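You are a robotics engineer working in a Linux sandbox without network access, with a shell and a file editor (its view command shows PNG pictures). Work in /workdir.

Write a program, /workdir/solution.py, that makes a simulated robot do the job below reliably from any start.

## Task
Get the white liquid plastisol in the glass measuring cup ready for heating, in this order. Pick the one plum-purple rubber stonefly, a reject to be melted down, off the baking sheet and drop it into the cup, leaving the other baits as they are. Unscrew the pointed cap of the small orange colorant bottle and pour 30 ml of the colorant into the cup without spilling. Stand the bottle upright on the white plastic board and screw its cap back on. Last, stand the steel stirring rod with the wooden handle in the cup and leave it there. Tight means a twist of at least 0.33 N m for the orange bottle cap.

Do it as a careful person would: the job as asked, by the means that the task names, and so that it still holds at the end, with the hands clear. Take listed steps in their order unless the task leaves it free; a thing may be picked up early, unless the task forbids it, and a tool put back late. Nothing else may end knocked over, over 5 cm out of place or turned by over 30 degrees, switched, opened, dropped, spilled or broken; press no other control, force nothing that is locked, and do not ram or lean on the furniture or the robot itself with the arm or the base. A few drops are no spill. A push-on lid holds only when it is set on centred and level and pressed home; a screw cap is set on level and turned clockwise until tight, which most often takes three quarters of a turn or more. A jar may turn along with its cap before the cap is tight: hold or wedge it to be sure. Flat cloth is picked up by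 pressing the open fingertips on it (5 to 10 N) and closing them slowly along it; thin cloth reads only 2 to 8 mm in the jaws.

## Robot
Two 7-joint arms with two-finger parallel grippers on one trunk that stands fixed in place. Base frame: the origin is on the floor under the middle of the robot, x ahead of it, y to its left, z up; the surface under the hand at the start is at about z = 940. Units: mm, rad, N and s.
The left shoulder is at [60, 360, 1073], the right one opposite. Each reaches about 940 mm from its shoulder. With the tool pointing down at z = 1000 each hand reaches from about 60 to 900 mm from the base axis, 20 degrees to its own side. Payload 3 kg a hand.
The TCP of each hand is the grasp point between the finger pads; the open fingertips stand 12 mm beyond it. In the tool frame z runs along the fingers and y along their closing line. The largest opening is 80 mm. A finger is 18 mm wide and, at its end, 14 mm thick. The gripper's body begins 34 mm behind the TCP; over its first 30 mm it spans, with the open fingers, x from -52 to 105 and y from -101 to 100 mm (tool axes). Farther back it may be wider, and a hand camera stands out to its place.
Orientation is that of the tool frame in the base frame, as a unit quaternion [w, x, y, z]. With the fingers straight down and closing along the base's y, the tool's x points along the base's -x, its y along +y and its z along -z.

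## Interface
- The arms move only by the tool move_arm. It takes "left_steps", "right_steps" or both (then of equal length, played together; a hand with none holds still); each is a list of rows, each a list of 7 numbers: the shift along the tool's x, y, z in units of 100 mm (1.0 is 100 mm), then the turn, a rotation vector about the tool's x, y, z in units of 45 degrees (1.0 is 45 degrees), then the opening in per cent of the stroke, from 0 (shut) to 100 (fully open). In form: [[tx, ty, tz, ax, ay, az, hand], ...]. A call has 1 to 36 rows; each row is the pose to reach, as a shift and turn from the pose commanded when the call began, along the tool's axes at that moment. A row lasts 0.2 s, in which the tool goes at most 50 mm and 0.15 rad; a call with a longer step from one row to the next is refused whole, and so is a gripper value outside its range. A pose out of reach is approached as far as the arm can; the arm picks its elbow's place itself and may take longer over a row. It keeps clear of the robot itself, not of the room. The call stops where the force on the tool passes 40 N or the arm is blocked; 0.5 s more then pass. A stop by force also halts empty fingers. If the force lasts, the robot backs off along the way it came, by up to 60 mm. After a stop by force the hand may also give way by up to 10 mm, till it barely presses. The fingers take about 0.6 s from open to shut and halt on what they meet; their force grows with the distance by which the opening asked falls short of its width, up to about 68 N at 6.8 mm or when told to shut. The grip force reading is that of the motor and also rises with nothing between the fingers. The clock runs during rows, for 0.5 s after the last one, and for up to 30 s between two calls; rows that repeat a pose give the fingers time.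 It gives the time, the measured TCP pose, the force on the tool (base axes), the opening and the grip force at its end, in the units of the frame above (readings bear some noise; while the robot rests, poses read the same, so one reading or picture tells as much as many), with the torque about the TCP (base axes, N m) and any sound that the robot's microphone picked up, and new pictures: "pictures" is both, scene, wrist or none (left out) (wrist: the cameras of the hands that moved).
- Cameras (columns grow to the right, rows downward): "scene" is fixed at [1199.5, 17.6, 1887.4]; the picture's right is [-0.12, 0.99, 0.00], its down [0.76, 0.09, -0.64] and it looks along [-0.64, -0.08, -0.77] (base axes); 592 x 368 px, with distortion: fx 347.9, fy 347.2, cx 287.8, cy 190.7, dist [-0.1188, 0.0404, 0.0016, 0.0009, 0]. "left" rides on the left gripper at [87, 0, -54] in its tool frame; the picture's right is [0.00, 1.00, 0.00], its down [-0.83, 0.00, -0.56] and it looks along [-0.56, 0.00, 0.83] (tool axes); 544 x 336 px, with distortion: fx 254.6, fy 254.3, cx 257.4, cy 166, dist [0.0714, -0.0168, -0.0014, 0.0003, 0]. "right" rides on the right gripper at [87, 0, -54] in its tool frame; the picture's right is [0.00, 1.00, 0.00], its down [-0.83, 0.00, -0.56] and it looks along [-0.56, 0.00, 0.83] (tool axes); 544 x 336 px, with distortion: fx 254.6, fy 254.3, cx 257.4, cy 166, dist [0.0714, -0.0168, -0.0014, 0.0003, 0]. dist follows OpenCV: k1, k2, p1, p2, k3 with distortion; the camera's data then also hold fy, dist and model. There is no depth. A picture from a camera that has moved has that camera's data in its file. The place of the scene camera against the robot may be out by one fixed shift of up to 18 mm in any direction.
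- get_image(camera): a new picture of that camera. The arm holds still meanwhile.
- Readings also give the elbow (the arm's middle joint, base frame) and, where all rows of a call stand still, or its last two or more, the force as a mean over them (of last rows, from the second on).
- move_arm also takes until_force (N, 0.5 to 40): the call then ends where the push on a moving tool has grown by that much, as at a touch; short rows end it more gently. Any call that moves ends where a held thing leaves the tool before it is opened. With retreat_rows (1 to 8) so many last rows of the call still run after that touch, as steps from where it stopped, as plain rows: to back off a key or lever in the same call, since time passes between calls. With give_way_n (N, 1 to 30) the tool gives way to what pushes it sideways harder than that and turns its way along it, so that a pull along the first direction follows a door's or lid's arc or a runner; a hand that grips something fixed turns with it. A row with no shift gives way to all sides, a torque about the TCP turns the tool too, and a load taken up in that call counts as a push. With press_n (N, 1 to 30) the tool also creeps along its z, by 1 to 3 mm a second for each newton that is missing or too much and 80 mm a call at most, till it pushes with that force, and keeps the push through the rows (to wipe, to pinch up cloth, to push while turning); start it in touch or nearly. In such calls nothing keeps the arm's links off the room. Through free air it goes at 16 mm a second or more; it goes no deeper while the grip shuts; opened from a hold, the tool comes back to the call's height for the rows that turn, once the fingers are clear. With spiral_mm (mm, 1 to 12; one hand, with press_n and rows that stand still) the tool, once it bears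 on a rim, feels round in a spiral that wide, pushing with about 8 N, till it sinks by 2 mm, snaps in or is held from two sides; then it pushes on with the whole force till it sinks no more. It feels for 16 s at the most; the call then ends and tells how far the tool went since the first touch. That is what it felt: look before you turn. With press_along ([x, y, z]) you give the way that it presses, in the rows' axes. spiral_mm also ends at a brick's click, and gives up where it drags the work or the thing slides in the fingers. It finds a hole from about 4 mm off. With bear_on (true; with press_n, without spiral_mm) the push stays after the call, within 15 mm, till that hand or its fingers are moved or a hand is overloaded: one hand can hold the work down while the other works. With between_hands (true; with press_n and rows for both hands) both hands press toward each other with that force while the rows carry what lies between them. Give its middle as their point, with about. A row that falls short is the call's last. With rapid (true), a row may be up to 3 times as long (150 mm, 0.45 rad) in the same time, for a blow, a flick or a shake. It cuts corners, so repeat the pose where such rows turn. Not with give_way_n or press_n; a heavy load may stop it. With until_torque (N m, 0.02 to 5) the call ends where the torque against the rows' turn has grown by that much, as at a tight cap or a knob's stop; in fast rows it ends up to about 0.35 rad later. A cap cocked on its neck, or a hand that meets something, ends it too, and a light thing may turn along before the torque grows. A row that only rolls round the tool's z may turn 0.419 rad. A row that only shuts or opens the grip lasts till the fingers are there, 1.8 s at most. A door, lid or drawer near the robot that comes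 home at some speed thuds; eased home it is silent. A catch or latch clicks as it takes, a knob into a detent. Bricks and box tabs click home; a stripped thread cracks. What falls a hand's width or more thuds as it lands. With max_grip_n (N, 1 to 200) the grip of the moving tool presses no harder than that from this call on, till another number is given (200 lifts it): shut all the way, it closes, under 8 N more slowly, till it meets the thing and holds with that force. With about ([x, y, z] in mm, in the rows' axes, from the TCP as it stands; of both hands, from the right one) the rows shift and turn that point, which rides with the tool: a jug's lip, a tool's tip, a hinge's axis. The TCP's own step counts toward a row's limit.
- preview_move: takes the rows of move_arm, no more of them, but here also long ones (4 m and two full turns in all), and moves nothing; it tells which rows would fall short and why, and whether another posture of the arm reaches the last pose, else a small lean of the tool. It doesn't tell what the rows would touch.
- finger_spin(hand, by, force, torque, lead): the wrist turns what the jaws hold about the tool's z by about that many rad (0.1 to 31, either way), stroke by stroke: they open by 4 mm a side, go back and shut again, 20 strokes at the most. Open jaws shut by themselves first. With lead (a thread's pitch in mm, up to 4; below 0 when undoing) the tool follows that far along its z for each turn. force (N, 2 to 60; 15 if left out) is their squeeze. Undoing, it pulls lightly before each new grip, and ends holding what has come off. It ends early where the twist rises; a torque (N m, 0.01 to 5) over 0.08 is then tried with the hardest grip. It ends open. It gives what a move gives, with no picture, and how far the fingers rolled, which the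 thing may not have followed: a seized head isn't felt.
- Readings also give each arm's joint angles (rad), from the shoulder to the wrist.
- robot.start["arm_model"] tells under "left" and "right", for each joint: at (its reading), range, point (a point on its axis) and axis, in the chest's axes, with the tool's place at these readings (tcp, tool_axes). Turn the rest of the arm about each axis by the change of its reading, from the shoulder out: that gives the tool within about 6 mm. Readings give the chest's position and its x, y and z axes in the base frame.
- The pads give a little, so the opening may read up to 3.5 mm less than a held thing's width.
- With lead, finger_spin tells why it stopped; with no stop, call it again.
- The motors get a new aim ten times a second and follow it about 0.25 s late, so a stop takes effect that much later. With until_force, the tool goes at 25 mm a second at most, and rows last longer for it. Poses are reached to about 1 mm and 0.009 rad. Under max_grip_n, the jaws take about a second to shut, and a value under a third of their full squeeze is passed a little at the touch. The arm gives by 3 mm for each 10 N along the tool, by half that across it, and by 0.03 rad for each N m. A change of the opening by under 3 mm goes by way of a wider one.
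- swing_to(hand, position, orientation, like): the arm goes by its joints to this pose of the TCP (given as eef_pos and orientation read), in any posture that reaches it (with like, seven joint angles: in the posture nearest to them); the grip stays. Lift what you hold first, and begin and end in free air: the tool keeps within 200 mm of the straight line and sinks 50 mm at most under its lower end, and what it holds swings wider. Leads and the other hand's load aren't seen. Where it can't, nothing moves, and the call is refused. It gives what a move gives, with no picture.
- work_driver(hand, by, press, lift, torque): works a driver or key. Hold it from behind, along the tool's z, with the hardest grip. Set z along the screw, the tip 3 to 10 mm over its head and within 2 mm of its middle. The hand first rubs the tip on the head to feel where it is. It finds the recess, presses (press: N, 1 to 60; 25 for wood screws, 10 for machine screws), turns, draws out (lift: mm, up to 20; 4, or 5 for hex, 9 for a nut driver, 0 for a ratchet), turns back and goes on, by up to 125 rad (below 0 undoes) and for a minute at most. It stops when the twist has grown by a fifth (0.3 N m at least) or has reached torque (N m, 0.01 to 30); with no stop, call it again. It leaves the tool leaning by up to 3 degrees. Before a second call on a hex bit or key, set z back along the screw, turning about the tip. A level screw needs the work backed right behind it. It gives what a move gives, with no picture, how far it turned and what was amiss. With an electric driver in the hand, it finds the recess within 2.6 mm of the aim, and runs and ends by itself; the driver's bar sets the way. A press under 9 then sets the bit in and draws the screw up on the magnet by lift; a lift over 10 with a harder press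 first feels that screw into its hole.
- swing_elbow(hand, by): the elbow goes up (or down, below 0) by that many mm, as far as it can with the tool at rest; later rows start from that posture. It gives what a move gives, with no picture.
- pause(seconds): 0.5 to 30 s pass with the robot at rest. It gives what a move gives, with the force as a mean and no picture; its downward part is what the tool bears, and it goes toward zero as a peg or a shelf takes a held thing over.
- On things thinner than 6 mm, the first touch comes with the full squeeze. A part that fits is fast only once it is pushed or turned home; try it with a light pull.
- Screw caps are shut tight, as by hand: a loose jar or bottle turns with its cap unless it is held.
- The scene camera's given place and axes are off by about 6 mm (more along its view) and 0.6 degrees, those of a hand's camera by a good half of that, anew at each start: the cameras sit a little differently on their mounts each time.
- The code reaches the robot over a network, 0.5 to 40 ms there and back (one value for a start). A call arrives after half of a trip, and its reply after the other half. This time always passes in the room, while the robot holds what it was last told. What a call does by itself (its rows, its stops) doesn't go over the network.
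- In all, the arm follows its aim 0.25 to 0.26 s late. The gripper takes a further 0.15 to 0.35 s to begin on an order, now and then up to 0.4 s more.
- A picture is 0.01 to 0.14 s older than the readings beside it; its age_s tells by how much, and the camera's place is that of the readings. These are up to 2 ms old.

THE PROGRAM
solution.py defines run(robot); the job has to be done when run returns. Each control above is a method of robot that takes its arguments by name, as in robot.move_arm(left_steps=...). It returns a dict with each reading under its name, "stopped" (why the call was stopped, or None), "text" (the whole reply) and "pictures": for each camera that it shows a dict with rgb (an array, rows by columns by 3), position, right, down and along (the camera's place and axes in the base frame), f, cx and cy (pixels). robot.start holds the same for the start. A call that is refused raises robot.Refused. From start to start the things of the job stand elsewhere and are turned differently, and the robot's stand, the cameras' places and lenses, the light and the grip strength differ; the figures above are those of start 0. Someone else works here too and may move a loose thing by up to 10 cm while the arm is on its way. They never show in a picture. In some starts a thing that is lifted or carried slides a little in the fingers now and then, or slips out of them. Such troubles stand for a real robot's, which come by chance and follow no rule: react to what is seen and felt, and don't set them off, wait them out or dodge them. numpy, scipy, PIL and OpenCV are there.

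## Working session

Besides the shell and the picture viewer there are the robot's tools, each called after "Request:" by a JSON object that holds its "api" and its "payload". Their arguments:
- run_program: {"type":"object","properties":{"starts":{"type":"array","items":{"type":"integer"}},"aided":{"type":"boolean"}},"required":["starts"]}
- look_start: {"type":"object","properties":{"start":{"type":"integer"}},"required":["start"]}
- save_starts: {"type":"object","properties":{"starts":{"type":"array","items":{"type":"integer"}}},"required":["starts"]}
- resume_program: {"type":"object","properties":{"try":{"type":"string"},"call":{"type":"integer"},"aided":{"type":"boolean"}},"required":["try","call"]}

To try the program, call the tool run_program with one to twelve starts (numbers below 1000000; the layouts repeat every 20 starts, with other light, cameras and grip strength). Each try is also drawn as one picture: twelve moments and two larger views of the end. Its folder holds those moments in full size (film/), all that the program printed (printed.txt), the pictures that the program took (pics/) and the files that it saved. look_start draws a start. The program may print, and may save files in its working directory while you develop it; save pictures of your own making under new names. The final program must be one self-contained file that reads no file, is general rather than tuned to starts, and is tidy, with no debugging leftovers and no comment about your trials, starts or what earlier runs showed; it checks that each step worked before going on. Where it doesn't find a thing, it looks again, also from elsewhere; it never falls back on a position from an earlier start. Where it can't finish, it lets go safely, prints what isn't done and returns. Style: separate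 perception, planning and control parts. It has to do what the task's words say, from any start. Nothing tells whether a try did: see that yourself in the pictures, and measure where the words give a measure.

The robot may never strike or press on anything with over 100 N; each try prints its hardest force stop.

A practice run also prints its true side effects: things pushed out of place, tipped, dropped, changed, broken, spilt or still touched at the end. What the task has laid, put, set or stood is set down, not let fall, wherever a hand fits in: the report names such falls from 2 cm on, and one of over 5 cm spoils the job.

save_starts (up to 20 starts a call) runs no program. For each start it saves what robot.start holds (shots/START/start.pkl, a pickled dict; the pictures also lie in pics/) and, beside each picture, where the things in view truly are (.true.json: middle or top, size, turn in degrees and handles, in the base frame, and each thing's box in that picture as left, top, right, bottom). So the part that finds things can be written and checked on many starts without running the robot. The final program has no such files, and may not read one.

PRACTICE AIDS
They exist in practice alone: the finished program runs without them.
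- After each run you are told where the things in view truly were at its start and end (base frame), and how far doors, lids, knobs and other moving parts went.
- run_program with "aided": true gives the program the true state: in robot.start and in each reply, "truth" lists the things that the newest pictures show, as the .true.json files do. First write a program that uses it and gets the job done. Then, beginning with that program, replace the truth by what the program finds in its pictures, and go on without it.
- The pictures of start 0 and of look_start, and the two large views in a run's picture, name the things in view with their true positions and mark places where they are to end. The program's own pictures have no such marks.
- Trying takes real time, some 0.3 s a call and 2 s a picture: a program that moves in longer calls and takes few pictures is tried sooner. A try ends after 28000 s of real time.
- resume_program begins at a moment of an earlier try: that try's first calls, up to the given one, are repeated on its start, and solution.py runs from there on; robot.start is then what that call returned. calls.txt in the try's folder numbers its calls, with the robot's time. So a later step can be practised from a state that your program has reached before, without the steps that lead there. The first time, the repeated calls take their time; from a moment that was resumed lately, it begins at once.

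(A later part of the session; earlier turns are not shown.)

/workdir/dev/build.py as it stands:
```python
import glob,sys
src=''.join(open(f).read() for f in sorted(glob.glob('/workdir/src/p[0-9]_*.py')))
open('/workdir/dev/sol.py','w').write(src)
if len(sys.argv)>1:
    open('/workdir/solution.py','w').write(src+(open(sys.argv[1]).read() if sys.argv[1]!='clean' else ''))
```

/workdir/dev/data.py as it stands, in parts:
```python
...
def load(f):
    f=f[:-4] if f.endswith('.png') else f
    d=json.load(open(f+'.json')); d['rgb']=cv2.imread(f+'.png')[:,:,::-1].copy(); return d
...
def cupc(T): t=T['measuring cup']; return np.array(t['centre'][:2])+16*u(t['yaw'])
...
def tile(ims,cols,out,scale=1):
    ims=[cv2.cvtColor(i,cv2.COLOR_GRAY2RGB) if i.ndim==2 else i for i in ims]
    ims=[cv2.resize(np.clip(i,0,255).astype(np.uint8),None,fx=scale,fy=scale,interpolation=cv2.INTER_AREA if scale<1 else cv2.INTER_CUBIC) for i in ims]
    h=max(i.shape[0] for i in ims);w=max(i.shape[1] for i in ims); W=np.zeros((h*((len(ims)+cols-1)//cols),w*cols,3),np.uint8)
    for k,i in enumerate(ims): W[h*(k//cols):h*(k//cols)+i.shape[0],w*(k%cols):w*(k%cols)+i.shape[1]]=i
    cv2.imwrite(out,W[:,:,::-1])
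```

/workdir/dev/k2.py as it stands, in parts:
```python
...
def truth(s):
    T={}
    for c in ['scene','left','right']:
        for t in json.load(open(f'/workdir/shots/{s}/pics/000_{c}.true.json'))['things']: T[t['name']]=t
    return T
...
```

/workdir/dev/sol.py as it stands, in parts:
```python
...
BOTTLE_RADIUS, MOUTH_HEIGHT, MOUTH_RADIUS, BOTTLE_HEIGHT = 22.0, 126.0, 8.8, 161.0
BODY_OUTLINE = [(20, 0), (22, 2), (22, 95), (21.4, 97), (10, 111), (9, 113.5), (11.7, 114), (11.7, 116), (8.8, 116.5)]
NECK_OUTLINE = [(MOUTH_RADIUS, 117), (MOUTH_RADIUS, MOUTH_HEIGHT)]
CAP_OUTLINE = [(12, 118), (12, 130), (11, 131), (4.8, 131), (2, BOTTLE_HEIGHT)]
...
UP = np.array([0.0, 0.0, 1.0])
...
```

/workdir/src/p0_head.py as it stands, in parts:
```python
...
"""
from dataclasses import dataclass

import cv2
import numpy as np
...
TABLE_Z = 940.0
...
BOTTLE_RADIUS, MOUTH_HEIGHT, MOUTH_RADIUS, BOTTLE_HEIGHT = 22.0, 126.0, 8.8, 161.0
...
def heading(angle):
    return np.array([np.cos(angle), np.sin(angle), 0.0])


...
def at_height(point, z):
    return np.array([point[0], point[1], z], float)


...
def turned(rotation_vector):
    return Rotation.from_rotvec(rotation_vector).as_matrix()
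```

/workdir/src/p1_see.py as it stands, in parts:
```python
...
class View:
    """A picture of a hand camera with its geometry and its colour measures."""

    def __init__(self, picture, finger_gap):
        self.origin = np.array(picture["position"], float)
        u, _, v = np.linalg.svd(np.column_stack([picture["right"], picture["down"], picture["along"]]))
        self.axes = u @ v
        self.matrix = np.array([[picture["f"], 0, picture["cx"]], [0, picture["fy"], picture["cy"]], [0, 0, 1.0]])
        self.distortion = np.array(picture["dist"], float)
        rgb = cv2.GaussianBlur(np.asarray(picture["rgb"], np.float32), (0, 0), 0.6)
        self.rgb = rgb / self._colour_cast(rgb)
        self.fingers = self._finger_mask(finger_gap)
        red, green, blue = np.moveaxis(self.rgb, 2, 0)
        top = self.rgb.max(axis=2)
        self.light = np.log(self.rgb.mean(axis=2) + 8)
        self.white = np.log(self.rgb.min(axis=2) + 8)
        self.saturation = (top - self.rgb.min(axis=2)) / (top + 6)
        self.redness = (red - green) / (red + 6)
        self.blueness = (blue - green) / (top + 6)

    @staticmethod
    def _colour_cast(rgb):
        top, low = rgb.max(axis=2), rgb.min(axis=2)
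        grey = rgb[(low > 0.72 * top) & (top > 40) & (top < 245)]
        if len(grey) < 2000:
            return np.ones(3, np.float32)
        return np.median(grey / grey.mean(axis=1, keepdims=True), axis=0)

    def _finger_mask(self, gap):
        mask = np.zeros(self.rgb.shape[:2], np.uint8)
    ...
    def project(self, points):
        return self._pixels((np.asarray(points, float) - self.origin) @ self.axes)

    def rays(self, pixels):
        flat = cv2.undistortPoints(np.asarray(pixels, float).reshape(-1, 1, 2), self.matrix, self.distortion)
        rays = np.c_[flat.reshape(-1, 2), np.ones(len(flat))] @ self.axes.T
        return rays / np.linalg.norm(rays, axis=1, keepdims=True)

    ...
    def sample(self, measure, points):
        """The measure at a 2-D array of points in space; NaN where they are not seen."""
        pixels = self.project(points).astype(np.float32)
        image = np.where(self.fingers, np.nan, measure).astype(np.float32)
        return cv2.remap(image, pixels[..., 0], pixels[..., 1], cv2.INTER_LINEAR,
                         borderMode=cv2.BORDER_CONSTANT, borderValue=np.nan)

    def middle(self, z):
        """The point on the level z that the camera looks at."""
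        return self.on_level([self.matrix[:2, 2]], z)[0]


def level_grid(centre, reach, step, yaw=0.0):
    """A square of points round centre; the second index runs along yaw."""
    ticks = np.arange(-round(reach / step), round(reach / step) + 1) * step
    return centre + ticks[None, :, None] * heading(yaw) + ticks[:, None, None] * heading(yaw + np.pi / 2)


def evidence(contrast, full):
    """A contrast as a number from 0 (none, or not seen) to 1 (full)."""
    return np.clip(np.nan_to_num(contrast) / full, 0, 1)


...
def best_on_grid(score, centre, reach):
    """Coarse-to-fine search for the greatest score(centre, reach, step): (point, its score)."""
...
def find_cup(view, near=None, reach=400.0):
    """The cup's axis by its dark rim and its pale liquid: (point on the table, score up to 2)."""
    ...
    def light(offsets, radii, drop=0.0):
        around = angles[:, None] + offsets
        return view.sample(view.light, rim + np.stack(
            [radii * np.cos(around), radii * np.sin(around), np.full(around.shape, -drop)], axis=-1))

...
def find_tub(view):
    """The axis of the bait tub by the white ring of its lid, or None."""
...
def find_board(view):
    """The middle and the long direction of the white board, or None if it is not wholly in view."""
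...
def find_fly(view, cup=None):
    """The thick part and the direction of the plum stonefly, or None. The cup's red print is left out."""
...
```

```bash
cd /workdir; python3 - <<'E'
s=open('src/p1_see.py').read()
s=s.replace('''    def __init__(self, picture, finger_gap):
        self.origin = np.array(picture["position"], float)
        u, _, v = np.linalg.svd(np.column_stack([picture["right"], picture["down"], picture["along"]]))
        self.axes = u @ v
''','''    def __init__(self, picture, finger_gap, mount_error):
        u, _, v = np.linalg.svd(np.column_stack([picture["right"], picture["down"], picture["along"]]))
        self.given_place = np.array(picture["position"], float), u @ v
        self.correct(mount_error)
''')
s=s.replace('''    @staticmethod
    def _colour_cast''','''    def correct(self, mount_error):
        """Allow for the shift and turn of the camera on its mount, both in the camera's axes."""
        origin, axes = self.given_place
        self.origin, self.axes = origin + axes @ mount_error[:3], axes @ turned(mount_error[3:])

    @staticmethod
    def _colour_cast''')
s=s.replace('''def level_grid(''','''def find_mount_error(views):
    """How a camera sits on its mount, from features that several of its views share; None if they are too few."""
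    sift, features = cv2.SIFT_create(contrastThreshold=0.008, enable_precise_upscale=True), []
    for view in views:
        grey = np.clip(view.rgb.mean(axis=2), 0, 255).astype(np.uint8)
        features.append(sift.detectAndCompute(grey, (~view.fingers).astype(np.uint8)))
    pairs = []
    for (a, (points_a, looks_a)), (b, (points_b, looks_b)) in combinations(zip(views, features), 2):
        matches = [best for best, second in cv2.BFMatcher().knnMatch(looks_a, looks_b, k=2)
                   if best.distance < 0.8 * second.distance]
        if matches:
            pairs.append((a, np.array([points_a[m.queryIdx].pt for m in matches]),
                          b, np.array([points_b[m.trainIdx].pt for m in matches])))

    def meet(error):
        """For each match: by how much its rays miss each other (about pixels), their meeting's height, their angle."""
        for view in views:
            view.correct(error)
        found = []
        for a, pixels_a, b, pixels_b in pairs:
            ray_a, ray_b, base = a.rays(pixels_a), b.rays(pixels_b), b.origin - a.origin
            normal = np.cross(ray_a, ray_b)
            sine = np.linalg.norm(normal, axis=1) + 1e-9
            distance = np.sum(np.cross(base, ray_b) * normal, axis=1) / sine ** 2
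            found.append([normal @ base / sine / np.maximum(distance, 150) * a.matrix[0, 0],
                          a.origin[2] + distance * ray_a[:, 2] - TABLE_Z, sine])
        return np.concatenate(found, axis=1)

    error = np.zeros(6)
    wood = np.concatenate([a.saturation[tuple(pixels.astype(int).T[::-1])] > 0.3 for a, pixels, _, _ in pairs])
    for miss_limit, height_limit, softness in ((20.0, 0.0, 3.0), (4.0, 12.0, 1.0), (1.5, 5.0, 0.4)):
        miss, height, sine = meet(error)
        kept = (np.abs(miss) < miss_limit) & (np.abs(height) < 1000) & (sine > 0.08)
        on_table = kept & wood & (np.abs(height) < height_limit)

        def residuals(values):
            miss, height, sine = meet(values)
            return np.r_[miss[kept], 0.6 * (height * sine)[on_table], 0.3 * values / ([4.0] * 3 + [0.007] * 3)]

        error = least_squares(residuals, error, loss="cauchy", f_scale=softness, x_scale=[1] * 3 + [0.003] * 3).x
    meet(error)
    DEBUG(kept.sum(), on_table.sum())
    return error if kept.sum() >= 40 else None


def level_grid(''',1)
open('src/p1_see.py','w').write(s)
s=open('src/p0_head.py').read()
s=s.replace("from dataclasses import dataclass\n","from dataclasses import dataclass\nfrom itertools import combinations\n")
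open('src/p0_head.py','w').write(s)
E
python3 dev/build.py; cat >> dev/data.py <<'E'
S2=[22,24,26,27,32,33]
def surv2(s):
    f=sorted(glob.glob(f'/workdir/runs/011_start{s}/pics/*.png')); return [x for x in f if 'left' in x],[x for x in f if 'right' in x]
E
cat > /tmp/a.py <<'E'
import sys,time; sys.path.insert(0,'/workdir/dev')
from data import *; from sol import *; import sol
sol.DEBUG=lambda *a:print('   n',*a,end=' ')
np.set_printoptions(precision=1,suppress=True)
for s in S2:
    T=json.load(open(f'runs/011_start{s}/truth.json')); c=cupc(T); print('==',s)
    for fs in surv2(s):
        V=[View(load(f),0,np.zeros(6)) for f in fs]; t=time.time()
        e=find_mount_error(V[1:5]); print(e[:3],np.degrees(e[3:]).round(2).tolist(),'t %.1f'%(time.time()-t),end=' ')
        for v in V: v.correct(e)
        if 'left' in fs[0]:
            p,q=find_cup(V[5]); print('cup',p[:2]-c,end=' ')
            for k in (2,3,4):
                tb=find_tub(V[k]); print('tub',None if tb is None else tb[:2]-T['tub lid']['centre'][:2],end=' ')
            f=find_fly(V[3],p); print('fly',f.point[:2]-T['plum stonefly']['centre'][:2])
        else:
            for k in (2,3,4):
                b=find_board(V[k]); print('board',b and b.point[:2]-T['white board']['top'][:2],end=' ')
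            print()
L,R=surv2(22); tile([load(f)['rgb'] for f in L[1:]+R[1:]],5,'/tmp/m1.png',.7)
E
python3 /tmp/a.py
```

```text
== 22
   n 169 40 [-3.6 -0.   2.6] [-0.11, 0.08, -0.06] t 1.5 cup [-5.2  2.9] tub [-2.4  1.7] tub [-1.6 -0.5] tub [-0.1 -0.3] fly [2.4 3.1]
   n 242 40 [ 3.9 -0.3 -1.7] [-0.75, -0.41, -0.52] t 1.7 board None board [ 5.4 -1.6] board [2. 8.] 
== 24
   n 111 10 [ 0.7 -5.6 -5.3] [-0.38, -0.14, -0.54] t 1.5 cup [4.6 4.4] tub None tub [ 0.7 -2.1] tub [ 2.7 -0.8] fly [4.3 1.3]
   n 252 76 [ 6.1 -2.6  5.1] [-0.44, 0.1, -0.08] t 1.3 board None board [-0.9 -1.4] board [ 3.6 11.2] 
== 26
   n 198 46 [-4.1 -0.6 -3.7] [-0.02, 0.36, -0.3] t 1.6 cup [-4.5 -4. ] tub [-2.  -0.3] tub [-1.9 -0.5] tub [-0.2 -0.5] fly [2.  1.5]
   n 170 34 [-2.   2.4 -0.5] [-0.21, 0.2, 0.2] t 1.2 board None board [ 4.9 -0.8] board [1.  8.9] 
== 27
   n 156 19 [-3.3  1.3  6.1] [0.01, 0.09, -0.05] t 1.2 cup [-2.1  5. ] tub [-5.8  0.3] tub [-2.  -0.8] tub [-1.9 -1.3] fly [2.8 3.7]
   n 241 22 [ 4.5 -0.8 -5.9] [-0.8, -0.04, -0.14] t 1.4 board None board [ 0.9 -0.1] board [1.4 0.9] 
== 32
   n 168 32 [0.4 0.  1.9] [0.12, 0.05, 0.28] t 1.8 cup [ 4.9 -2. ] tub [-0.4 -0.9] tub [0.2 0.1] tub [-0.4 -0.1] fly [3.6 2.3]
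   n 225 37 [-2.2 -3.5 -0.7] [0.11, -0.21, -0.22] t 1.1 board [-17.5   4.2] board [ 3.8 -1. ] board [ 0.6 -1.2] 
== 33
   n 150 42 [3.6 7.6 5.8] [0.28, 0.16, 0.39] t 0.8 cup [-1.6 -4.8] tub [-4.1  0.4] tub [-0.3 -1.9] tub [-0.9 -2. ] fly [2.8 2.3]
   n 278 56 [4.8 1.4 2.6] [-0.75, -0.18, 0.12] t 0.9 board None board [ 0.7 -0.8] board [ 0.3 -1.4] 
```

View /tmp/m1.png

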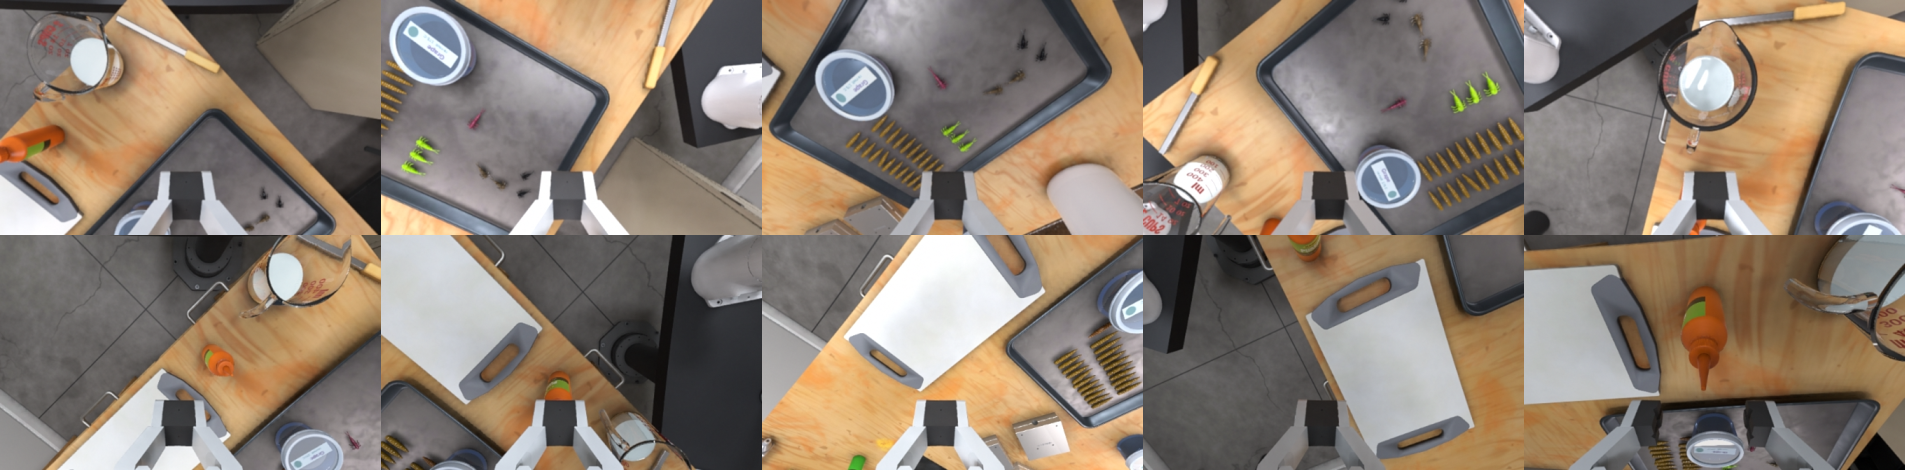

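```bash
cd /workdir; sed -i 's/+16\*u(t\[.yaw.\])/+21.7*u(t["yaw"])/' dev/data.py; cat >> src/p1_see.py <<'E'
class Solid:
    """A solid of revolution, given by (radius, height) corners, that can be fitted to its outline in a picture."""
    STEP, MARGIN = 0.25, 30.0

    def __init__(self, corners):
        self.corners = np.array(corners, float)
        self.low, self.high = self.corners[0, 1], self.corners[-1, 1]
        mirrored = np.vstack([self.corners, self.corners[::-1] * [-1, 1]]).astype(np.float32)
        radii = np.arange(0, self.corners[:, 0].max() + self.MARGIN, self.STEP)
        heights = np.arange(self.low - self.MARGIN, self.high + self.MARGIN, self.STEP)
        self.distances = np.array([[-cv2.pointPolygonTest(mirrored, (r, h), True) for h in heights] for r in radii])

    def miss(self, origin, rays, base, axis):
        """How far each ray passes outside the solid (below 0: how deep inside)."""
        start = origin - base
        rise = rays @ axis
        nearest = (rise * (start @ axis) - rays @ start) / np.maximum(1 - rise ** 2, 0.02)
        along = nearest[:, None] + np.linspace(-14, 14, 57) / np.sqrt(np.maximum(1 - rise ** 2, 0.02))[:, None]
        points = start + along[..., None] * rays[:, None]
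        heights = points @ axis
        radii = np.linalg.norm(points - heights[..., None] * axis, axis=2)
        cells = [radii / self.STEP, (heights - self.low + self.MARGIN) / self.STEP]
        return ndimage.map_coordinates(self.distances, cells, order=1, mode="nearest").min(axis=1)

    def outline(self, view, base, axis):
        """Pixels of the outline that the solid has in the view, and their outward normals."""
        across = np.linalg.svd(axis[None])[2][1:]
        circle = np.array([heading(a)[:2] for a in np.linspace(0, 2 * np.pi, 48)]) @ across
        rings = view.project(base + self.corners[:, 1, None, None] * axis + self.corners[:, 0, None, None] * circle)
        mask = np.zeros(2 * np.array(view.light.shape), np.uint8)
        for pair in zip(rings, rings[1:]):
            points = np.vstack(pair)
            points = points[points[:, 0] > -1000]
            if len(points) > 2:
                cv2.fillConvexPoly(mask, cv2.convexHull(np.round(2 * points).astype(np.int32)), 1)
        contours = cv2.findContours(mask, cv2.RETR_EXTERNAL, cv2.CHAIN_APPROX_NONE)[0]
        if not contours:
            return np.zeros((0, 2)), np.zeros((0, 2))
        pixels = ndimage.gaussian_filter1d(max(contours, key=len)[:, 0] / 2.0, 3, axis=0, mode="wrap")
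        normals = (np.roll(pixels, -2, axis=0) - np.roll(pixels, 2, axis=0)) @ [[0, 1], [-1, 0]]
        inside = ((pixels > 3) & (pixels < np.array(view.light.shape[::-1]) - 4)).all(axis=1)
        return pixels[inside][::4], (normals / (np.linalg.norm(normals, axis=1, keepdims=True) + 1e-9))[inside][::4]

    def fit(self, view, pose, spread, searches=(14, 6, 3)):
        """Fit the values of pose(values) -> (base, axis), expected within about spread of 0.

        Returns the base, the axis and the share of the outline that agrees with the picture.
        """
        values, share = np.zeros(len(spread)), 0.0
        for search in searches:
            pixels, normals = self.outline(view, *pose(values))
            rays = edge_rays(view, pixels, normals, search)
            if len(rays) < 15:
                return *pose(values), 0.0
            scale = view.matrix[0, 0] / np.linalg.norm(pose(values)[0] + self.high * 0.8 * pose(values)[1] - view.origin)
            fit = least_squares(lambda v: np.r_[scale * self.miss(view.origin, rays, *pose(v)), 0.5 * v / spread],
                                values, loss="cauchy", f_scale=search / 6, x_scale=spread, max_nfev=15)
            values, share = fit.x, np.sum(np.abs(fit.fun[:len(rays)]) < 1.2) / len(pixels)
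        DEBUG(view, rays, fit.fun[:len(rays)], self.outline(view, *pose(values))[0])
        return *pose(values), share


def bottle_colour(view):
    """How much each pixel looks like the bottle's orange or its label's green, from 0 to 1."""
    orange = evidence(view.redness - 0.3, 0.22) * evidence(view.saturation - 0.45, 0.2)
    green = evidence(0.08 - view.redness, 0.15) * evidence(view.saturation - 0.3, 0.2)
    return np.maximum(orange, green)


def edge_rays(view, pixels, normals, search):
    """Rays through the places, within search pixels along the normals, where the bottle's colour ends."""
    offsets = np.arange(-search - 2, search + 2.01, 0.25)
    lines = (pixels[:, None] + offsets[:, None] * normals[:, None]).astype(np.float32)
    if not len(lines):
        return np.zeros((0, 3))

    def slope(image):
        values = cv2.remap(image.astype(np.float32), lines[..., 0], lines[..., 1], cv2.INTER_LINEAR,
                           borderMode=cv2.BORDER_REPLICATE)
        return ndimage.gaussian_filter1d(values, 3, axis=1, order=1)

    fall = -slope(bottle_colour(view))
    near_fall = np.abs(offsets - offsets[fall.argmax(axis=1), None]) <= 1.5
    edges = lines[np.arange(len(lines)), (np.linalg.norm(slope(view.rgb), axis=2) * near_fall).argmax(axis=1)]
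    edges = edges[fall.max(axis=1) > 0.03]
    return view.rays(edges) if len(edges) else np.zeros((0, 3))


CLOSED_BOTTLE = Solid(BODY_OUTLINE + [(MOUTH_RADIUS, 118)] + CAP_OUTLINE)
OPEN_BOTTLE = Solid(BODY_OUTLINE + NECK_OUTLINE)
CAP = Solid(CAP_OUTLINE)


def find_bottle(view, near=None, reach=350.0):
    """The base of the capped bottle where it stands upright on the table, or None."""
    colour = bottle_colour(view)

    def score(centre, half, step):
        slices = [(8, 20), (25, 20), (100, 18), (108, 12), (125, 11), (140, 3), (152, 2)]
        return np.mean([ndimage.uniform_filter(np.nan_to_num(view.sample(colour, level_grid(centre + z * UP, half, step)), nan=0.4),
                                               max(1, round(1.7 * radius / step))) for z, radius in slices], axis=0)

    guess, quality = best_on_grid(score, at_height(view.middle(TABLE_Z) if near is None else near, TABLE_Z), reach)
    base, _, share = CLOSED_BOTTLE.fit(view, lambda v: (guess + [v[0], v[1], 0], UP), [10.0, 10.0], (6, 3))
    DEBUG('q %.2f %.2f' % (quality, share))
    return base if quality > 0.65 and share > 0.3 else None


def find_in_fingers(view, solid, tool_position, tool_axes, base, axis):
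    """The pose (base, axis, share) of a held solid in the tool's axes, near the given one.

    Between the pads it can slide along them and turn about their closing line.
    """
    def pose(values):
        turn = turned([0, values[2], 0])
        return tool_position + tool_axes @ (turn @ base + [values[0], values[3], values[1]]), tool_axes @ turn @ axis

    found_base, found_axis, share = solid.fit(view, pose, [8.0, 8.0, 0.15, 1.0], (30, 14, 6, 3))
    return (found_base - tool_position) @ tool_axes, found_axis @ tool_axes, share


E
python3 dev/build.py; cat >> dev/data.py <<'E'
def tool_of(p):
    import sol
    u_,_,v=np.linalg.svd(np.column_stack([p['right'],p['down'],p['along']])); u2,_,v2=np.linalg.svd(sol.CAMERA_AXES_IN_TOOL)
    R=u_@v@(u2@v2).T; return np.array(p['position'])-R@sol.CAMERA_IN_TOOL,R
class Dbg:
    def __init__(s): s.ims=[]
    def __call__(s,*a):
        if hasattr(a[0],'rgb'):
            v,rays,res,out=a; im=cv2.resize(np.clip(v.rgb,0,255).astype(np.uint8),None,fx=2,fy=2); px=v.project(v.origin+rays*100)
            for p in out: im[int(p[1]*2+1),int(p[0]*2+1)]=(255,255,0)
            for p,r in zip(px,res): cv2.circle(im,(int(p[0]*2+1),int(p[1]*2+1)),1,(0,255,255) if abs(r)<1.2 else (255,0,255),-1)
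            s.ims.append(im)
        else: print(' ',*a,end=' ')
E
cat > /tmp/a.py <<'E'
import sys,time; sys.path.insert(0,'/workdir/dev')
t=time.time()
from data import *; from sol import *; import sol
print(time.time()-t); D=sol.DEBUG=Dbg(); keep=[]
np.set_printoptions(precision=1,suppress=True)
for s in S2:
    T=json.load(open(f'runs/011_start{s}/truth.json')); c=cupc(T); print('==',s,end='')
    fs=surv2(s)[1]; V=[View(load(f),0,np.zeros(6)) for f in fs]
    e=find_mount_error(V[1:5]); V[5].correct(e); t=time.time()
    for k in (1,2,3,4,5):
        b=find_bottle(V[k]); print(None if b is None else b[:2]-T['orange colorant bottle']['centre'][:2],end='')
    print(' t %.1f'%(time.time()-t)); keep.append(D.ims[-1][100:560,360:660])
tile(keep,6,'/tmp/m1.png')
E
python3 /tmp/a.py
```

```text
0.8544540405273438
== 22  242 40   q 0.77 0.65 [0.  0.9]  q 0.54 0.00 None  q 0.54 0.10 None  q 0.46 0.42 None  q 0.92 0.55 [-2.5  0.2] t 0.8
== 24  252 76   q 0.81 0.67 [-0.2 -0.8]  q 0.74 0.16 None  q 0.40 0.00 None  q 0.40 0.00 None  q 0.83 0.59 [-2.4 -0.2] t 0.8
== 26  170 34   q 0.81 0.65 [-0.5  0.3]  q 0.79 0.63 [0.8 0.4]  q 0.52 0.10 None  q 0.75 0.49 [0.6 1.1]  q 0.92 0.69 [2.4 1.3] t 0.9
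== 27  241 22   q 0.81 0.62 [-1.   2.8]  q 0.87 0.71 [-0.8  1.3]  q 0.46 0.00 None  q 0.50 0.00 None  q 0.89 0.48 [-3.3  1. ] t 0.8
== 32  225 37   q 0.83 0.83 [-1.8  0.9]  q 0.40 0.00 None  q 0.40 0.00 None  q 0.40 0.00 None  q 0.99 0.64 [-2.  -0.6] t 0.7
== 33  278 56   q 0.85 0.73 [-0.1  0.4]  q 0.40 0.00 None  q 0.40 0.00 None  q 0.40 0.00 None  q 0.96 0.59 [-1.   0.8] t 0.7
```

View /tmp/m1.png

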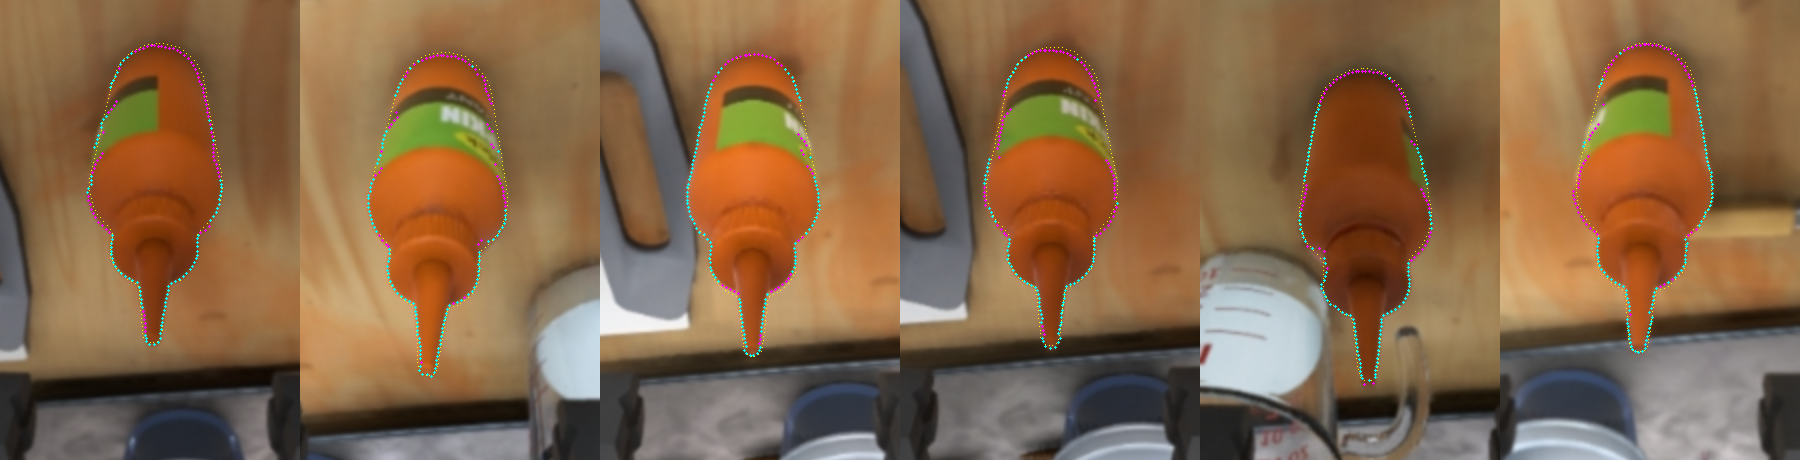

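```bash
cd /workdir; cat > /tmp/a.py <<'E'
import sys,time; sys.path.insert(0,'/workdir/dev')
from data import *; from sol import *; import sol
from scipy.sparse import lil_matrix
np.set_printoptions(precision=2,suppress=True,linewidth=150)
items=[]
def grab(*a):
    if hasattr(a[0],'rgb'): grab.last=a
sol.DEBUG=grab
def add(v,solid,base,kind):
    b,a,sh=solid.fit(v,lambda x:(np.array(base)+x,UP),[5.,5,5]); _,rays,res,_=grab.last; items.append((v,rays[abs(res)<4],b,kind)); print(kind,b-base,round(sh,2))
for s in S2:
    T=json.load(open(f'runs/011_start{s}/truth.json')); add(View(load(surv2(s)[1][5]),0,np.zeros(6)),CLOSED_BOTTLE,[*T['orange colorant bottle']['centre'][:2],940],'c')
Z=np.zeros(6)
add(View(load('runs/004_start0/pics/010_left'),0,Z),CLOSED_BOTTLE,[712,-231,1069],'c')
add(View(load('runs/009_start0/pics/086_left'),0,Z),CLOSED_BOTTLE,[756.5,-220,951],'c')
add(View(load('runs/009_start0/pics/077_left'),0,Z),OPEN_BOTTLE,[756.5,-220,951],'o')
add(View(load('runs/009_start0/pics/081_left'),0,Z),OPEN_BOTTLE,[756.5,-220,951],'o')
add(View(load('runs/009_start0/pics/078_right'),0,Z),OPEN_BOTTLE,[756.5,-220,951],'o')
add(View(load('runs/009_start0/pics/079_right'),0,Z),OPEN_BOTTLE,[756.5,-220,951],'o')
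names='r0 h0 rb hs rs2 hs2 rn hn rc hc1 hc2 rm rk hk1 hk2 rcone rtip'.split()
p0=np.array([19.5,3,21.8,95,21.2,97,10,111,11.7,114,116,8.8,12,118,130.5,4.8,2])
def prof(p,kind):
    r0,h0,rb,hs,rs2,hs2,rn,hn,rc,hc1,hc2,rm,rk,hk1,hk2,rcone,rtip=p
    body=[(r0,0),(rb,h0),(rb,hs),(rs2,hs2),(rn,hn),(rm,hc1-.3),(rc,hc1),(rc,hc2),(rm,hc2+.3)]
    return np.array(body+([(rm,126)] if kind=='o' else [(rm,hk1),(rk,hk1+.01),(rk,hk2-.7),(rk-.8,hk2),(rcone,hk2+.01),(rtip,161)]))
def sdf(C,r,h):
    C=np.vstack([[-5,0],C,[-5,C[-1,1]]]); P=np.stack([r,h],-1)[...,None,:]; A=C[:-1];B=C[1:]-A
    t=np.clip(((P-A)*B).sum(-1)/(B*B).sum(-1),0,1); d=np.linalg.norm(P-A-t[...,None]*B,axis=-1).min(-1)
    return np.where(r<np.interp(h,C[1:-1,1],C[1:-1,0],left=-1,right=-1),-d,d)
def res1(it,p,x):
    v,rays,b,kind=it; st=v.origin-b-x; rise=rays[:,2]; near=(rise*st[2]-rays@st)/np.maximum(1-rise**2,.02)
    al=near[:,None]+np.linspace(-14,14,57)/np.sqrt(np.maximum(1-rise**2,.02))[:,None]; P=st+al[...,None]*rays[:,None]
    return sdf(prof(p,kind),np.hypot(P[...,0],P[...,1]),P[...,2]).min(1)*254/np.linalg.norm(b+[0,0,110]-v.origin)
n=len(p0); cache={}
def f(x):
    out=[]
    for k,it in enumerate(items):
        key=(k,x[:n].tobytes(),x[n+3*k:n+3*k+3].tobytes())
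        if key not in cache: cache[key]=res1(it,x[:n],x[n+3*k:n+3*k+3])
        out.append(cache[key])
    return np.r_[np.concatenate(out),(x[:n]-p0)*.3]
r=least_squares(f,np.r_[p0,np.zeros(3*len(items))],loss='cauchy',f_scale=.5,max_nfev=25,diff_step=None)
print(dict(zip(names,r.x[:n].round(2).tolist()))); print(np.median(abs(r.fun))); print(prof(r.x[:n],'c').round(1).tolist())
E
time python3 /tmp/a.py
```

```text
c [-0.94 -2.16 -2.64] 0.67
c [ 1.12 -5.67  3.45] 0.62
c [-0.14  0.9  -3.4 ] 0.7
c [-0.23 -2.11 -3.54] 0.52
c [0.12 4.72 0.15] 0.71
c [-1.98 -5.54  0.03] 0.64
c [-1.34  0.74 -4.08] 0.42
c [-0.68 -2.55 -3.41] 0.36
o [-1.14 -1.21 -3.59] 0.49
o [-1.46 -1.6  -3.33] 0.55
o [ 4.18 -3.54  2.67] 0.52
o [-0.77 -2.53  0.15] 0.46
{'r0': 20.74, 'h0': 13.16, 'rb': 21.74, 'hs': 76.31, 'rs2': 21.02, 'hs2': 98.27, 'rn': 10.38, 'hn': 111.31, 'rc': 11.74, 'hc1': 114.05, 'hc2': 114.93, 'rm': 8.81, 'rk': 11.8, 'hk1': 119.45, 'hk2': 128.79, 'rcone': 5.03, 'rtip': 1.29}
0.2973453133881166
[[20.7, 0.0], [21.7, 13.2], [21.7, 76.3], [21.0, 98.3], [10.4, 111.3], [8.8, 113.7], [11.7, 114.0], [11.7, 114.9], [8.8, 115.2], [8.8, 119.4], [11.8, 119.5], [11.8, 128.1], [11.0, 128.8], [5.0, 128.8], [1.3, 161.0]]
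real	1m17.630s
user	1m9.173s
sys	0m10.859s
```

```bash
cd /workdir; python3 - <<'E'
import re
s=open('src/p0_head.py').read()
s=re.sub(r"BODY_OUTLINE = .*","BODY_OUTLINE = [(20, 0), (21.4, 3), (21.7, 76), (21.1, 98), (10.4, 111.3), (8.8, 113.7), (11.7, 114), (11.7, 115), (8.8, 115.3)]",s)
s=re.sub(r"NECK_OUTLINE = .*","NECK_OUTLINE = [(MOUTH_RADIUS, MOUTH_HEIGHT)]",s)
s=re.sub(r"CAP_OUTLINE = .*","CAP_OUTLINE = [(11.8, 118.5), (11.8, 128.3), (11, 129), (5, 129), (1.3, BOTTLE_HEIGHT)]",s)
open('src/p0_head.py','w').write(s)
E
python3 dev/build.py; cat > /tmp/a.py <<'E'
import sys,time; sys.path.insert(0,'/workdir/dev')
from data import *; from sol import *; import sol
D=sol.DEBUG=Dbg(); keep=[]
np.set_printoptions(precision=1,suppress=True)
fs=sorted(glob.glob('runs/006_start0/pics/*left.png'))[1:]+['runs/009_start0/pics/077_left.png','runs/009_start0/pics/081_left.png']
for k,f in enumerate(fs):
    p=load(f); v=View(p,43,np.zeros(6)); tp,R=tool_of(p); t=time.time()
    b,a,sh=find_in_fingers(v,OPEN_BOTTLE,tp,R,np.array([-57.,0,0]),np.array([1.,0,0]))
    print(f[-12:],'mouth',b+126*a,'pitch %.2f'%np.degrees(np.arctan2(a[2],a[0])),'%.2f'%sh,'t%.1f'%(time.time()-t))
    if k%6==0: keep.append(D.ims[-1][100:,300:760])
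fs=sorted(glob.glob('runs/007_start0/pics/*right.png'))[::3]+sorted(glob.glob('runs/009_start0/pics/*right.png'))[:3]
for k,f in enumerate(fs):
    p=load(f); v=View(p,23,np.zeros(6)); tp,R=tool_of(p); t=time.time()
    b,a,sh=find_in_fingers(v,CAP,tp,R,np.array([0,0,131.]),np.array([0,0,-1.]))
    print(f[-12:],'cap',b+118*a,'pitch %.2f'%np.degrees(np.arctan2(a[0],-a[2])),'%.2f'%sh,'t%.1f'%(time.time()-t))
    if k%2==0: keep.append(D.ims[-1][100:,300:760])
tile(keep,4,'/tmp/m1.png')
E
python3 /tmp/a.py
```

```text
035_left.png mouth [66.   1.8 -3. ] pitch -1.45 0.63 t1.1
036_left.png mouth [66.5  1.8 -2.5] pitch -0.01 0.76 t0.8
038_left.png mouth [66.5  1.8 -3.3] pitch -2.24 0.69 t0.9
047_left.png mouth [66.6  1.9 -3.2] pitch -0.94 0.72 t1.0
048_left.png mouth [66.7  1.9 -3.2] pitch -0.91 0.71 t1.1
049_left.png mouth [66.7  1.9 -3.2] pitch -0.85 0.70 t1.0
050_left.png mouth [66.7  1.9 -3.3] pitch -1.13 0.70 t1.0
051_left.png mouth [66.7  1.9 -3.3] pitch -1.07 0.70 t0.9
052_left.png mouth [66.7  1.9 -3.2] pitch -0.99 0.69 t1.0
054_left.png mouth [66.6  1.9 -3.6] pitch -2.53 0.66 t1.0
055_left.png mouth [66.4  1.9 -4.1] pitch -5.19 0.57 t1.0
056_left.png mouth [66.8  2.  -3.2] pitch -1.15 0.70 t1.2
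065_left.png mouth [66.   2.1 -3.6] pitch -2.79 0.61 t1.0
066_left.png mouth [65.9  2.  -4.7] pitch -5.29 0.62 t0.9
067_left.png mouth [66.5  1.9 -2.7] pitch -0.39 0.78 t0.9
068_left.png mouth [66.6  2.  -3.4] pitch -1.33 0.67 t1.1
070_left.png mouth [ 66.6   2.  -10.8] pitch -16.11 0.43 t0.8
072_left.png mouth [ 66.7   2.1 -12.6] pitch -20.06 0.34 t0.8
077_left.png mouth [66.2  2.  -2.3] pitch -0.83 0.71 t0.9
081_left.png mouth [66.3  2.  -1.9] pitch -0.20 0.72 t0.9
41_right.png cap [ 5.5 -1.1 12.2] pitch -1.29 0.71 t0.4
50_right.png cap [ 5.8 -1.  12.2] pitch -2.78 0.66 t0.3
64_right.png cap [ 5.7 -1.1 12.1] pitch -1.88 0.66 t0.4
78_right.png cap [ 8.3 -1.   9.3] pitch -0.37 0.80 t0.4
79_right.png cap [ 8.  -1.   9.9] pitch -1.94 0.67 t0.4
80_right.png cap [ 9.  -1.   9.9] pitch -8.34 0.50 t0.4
```

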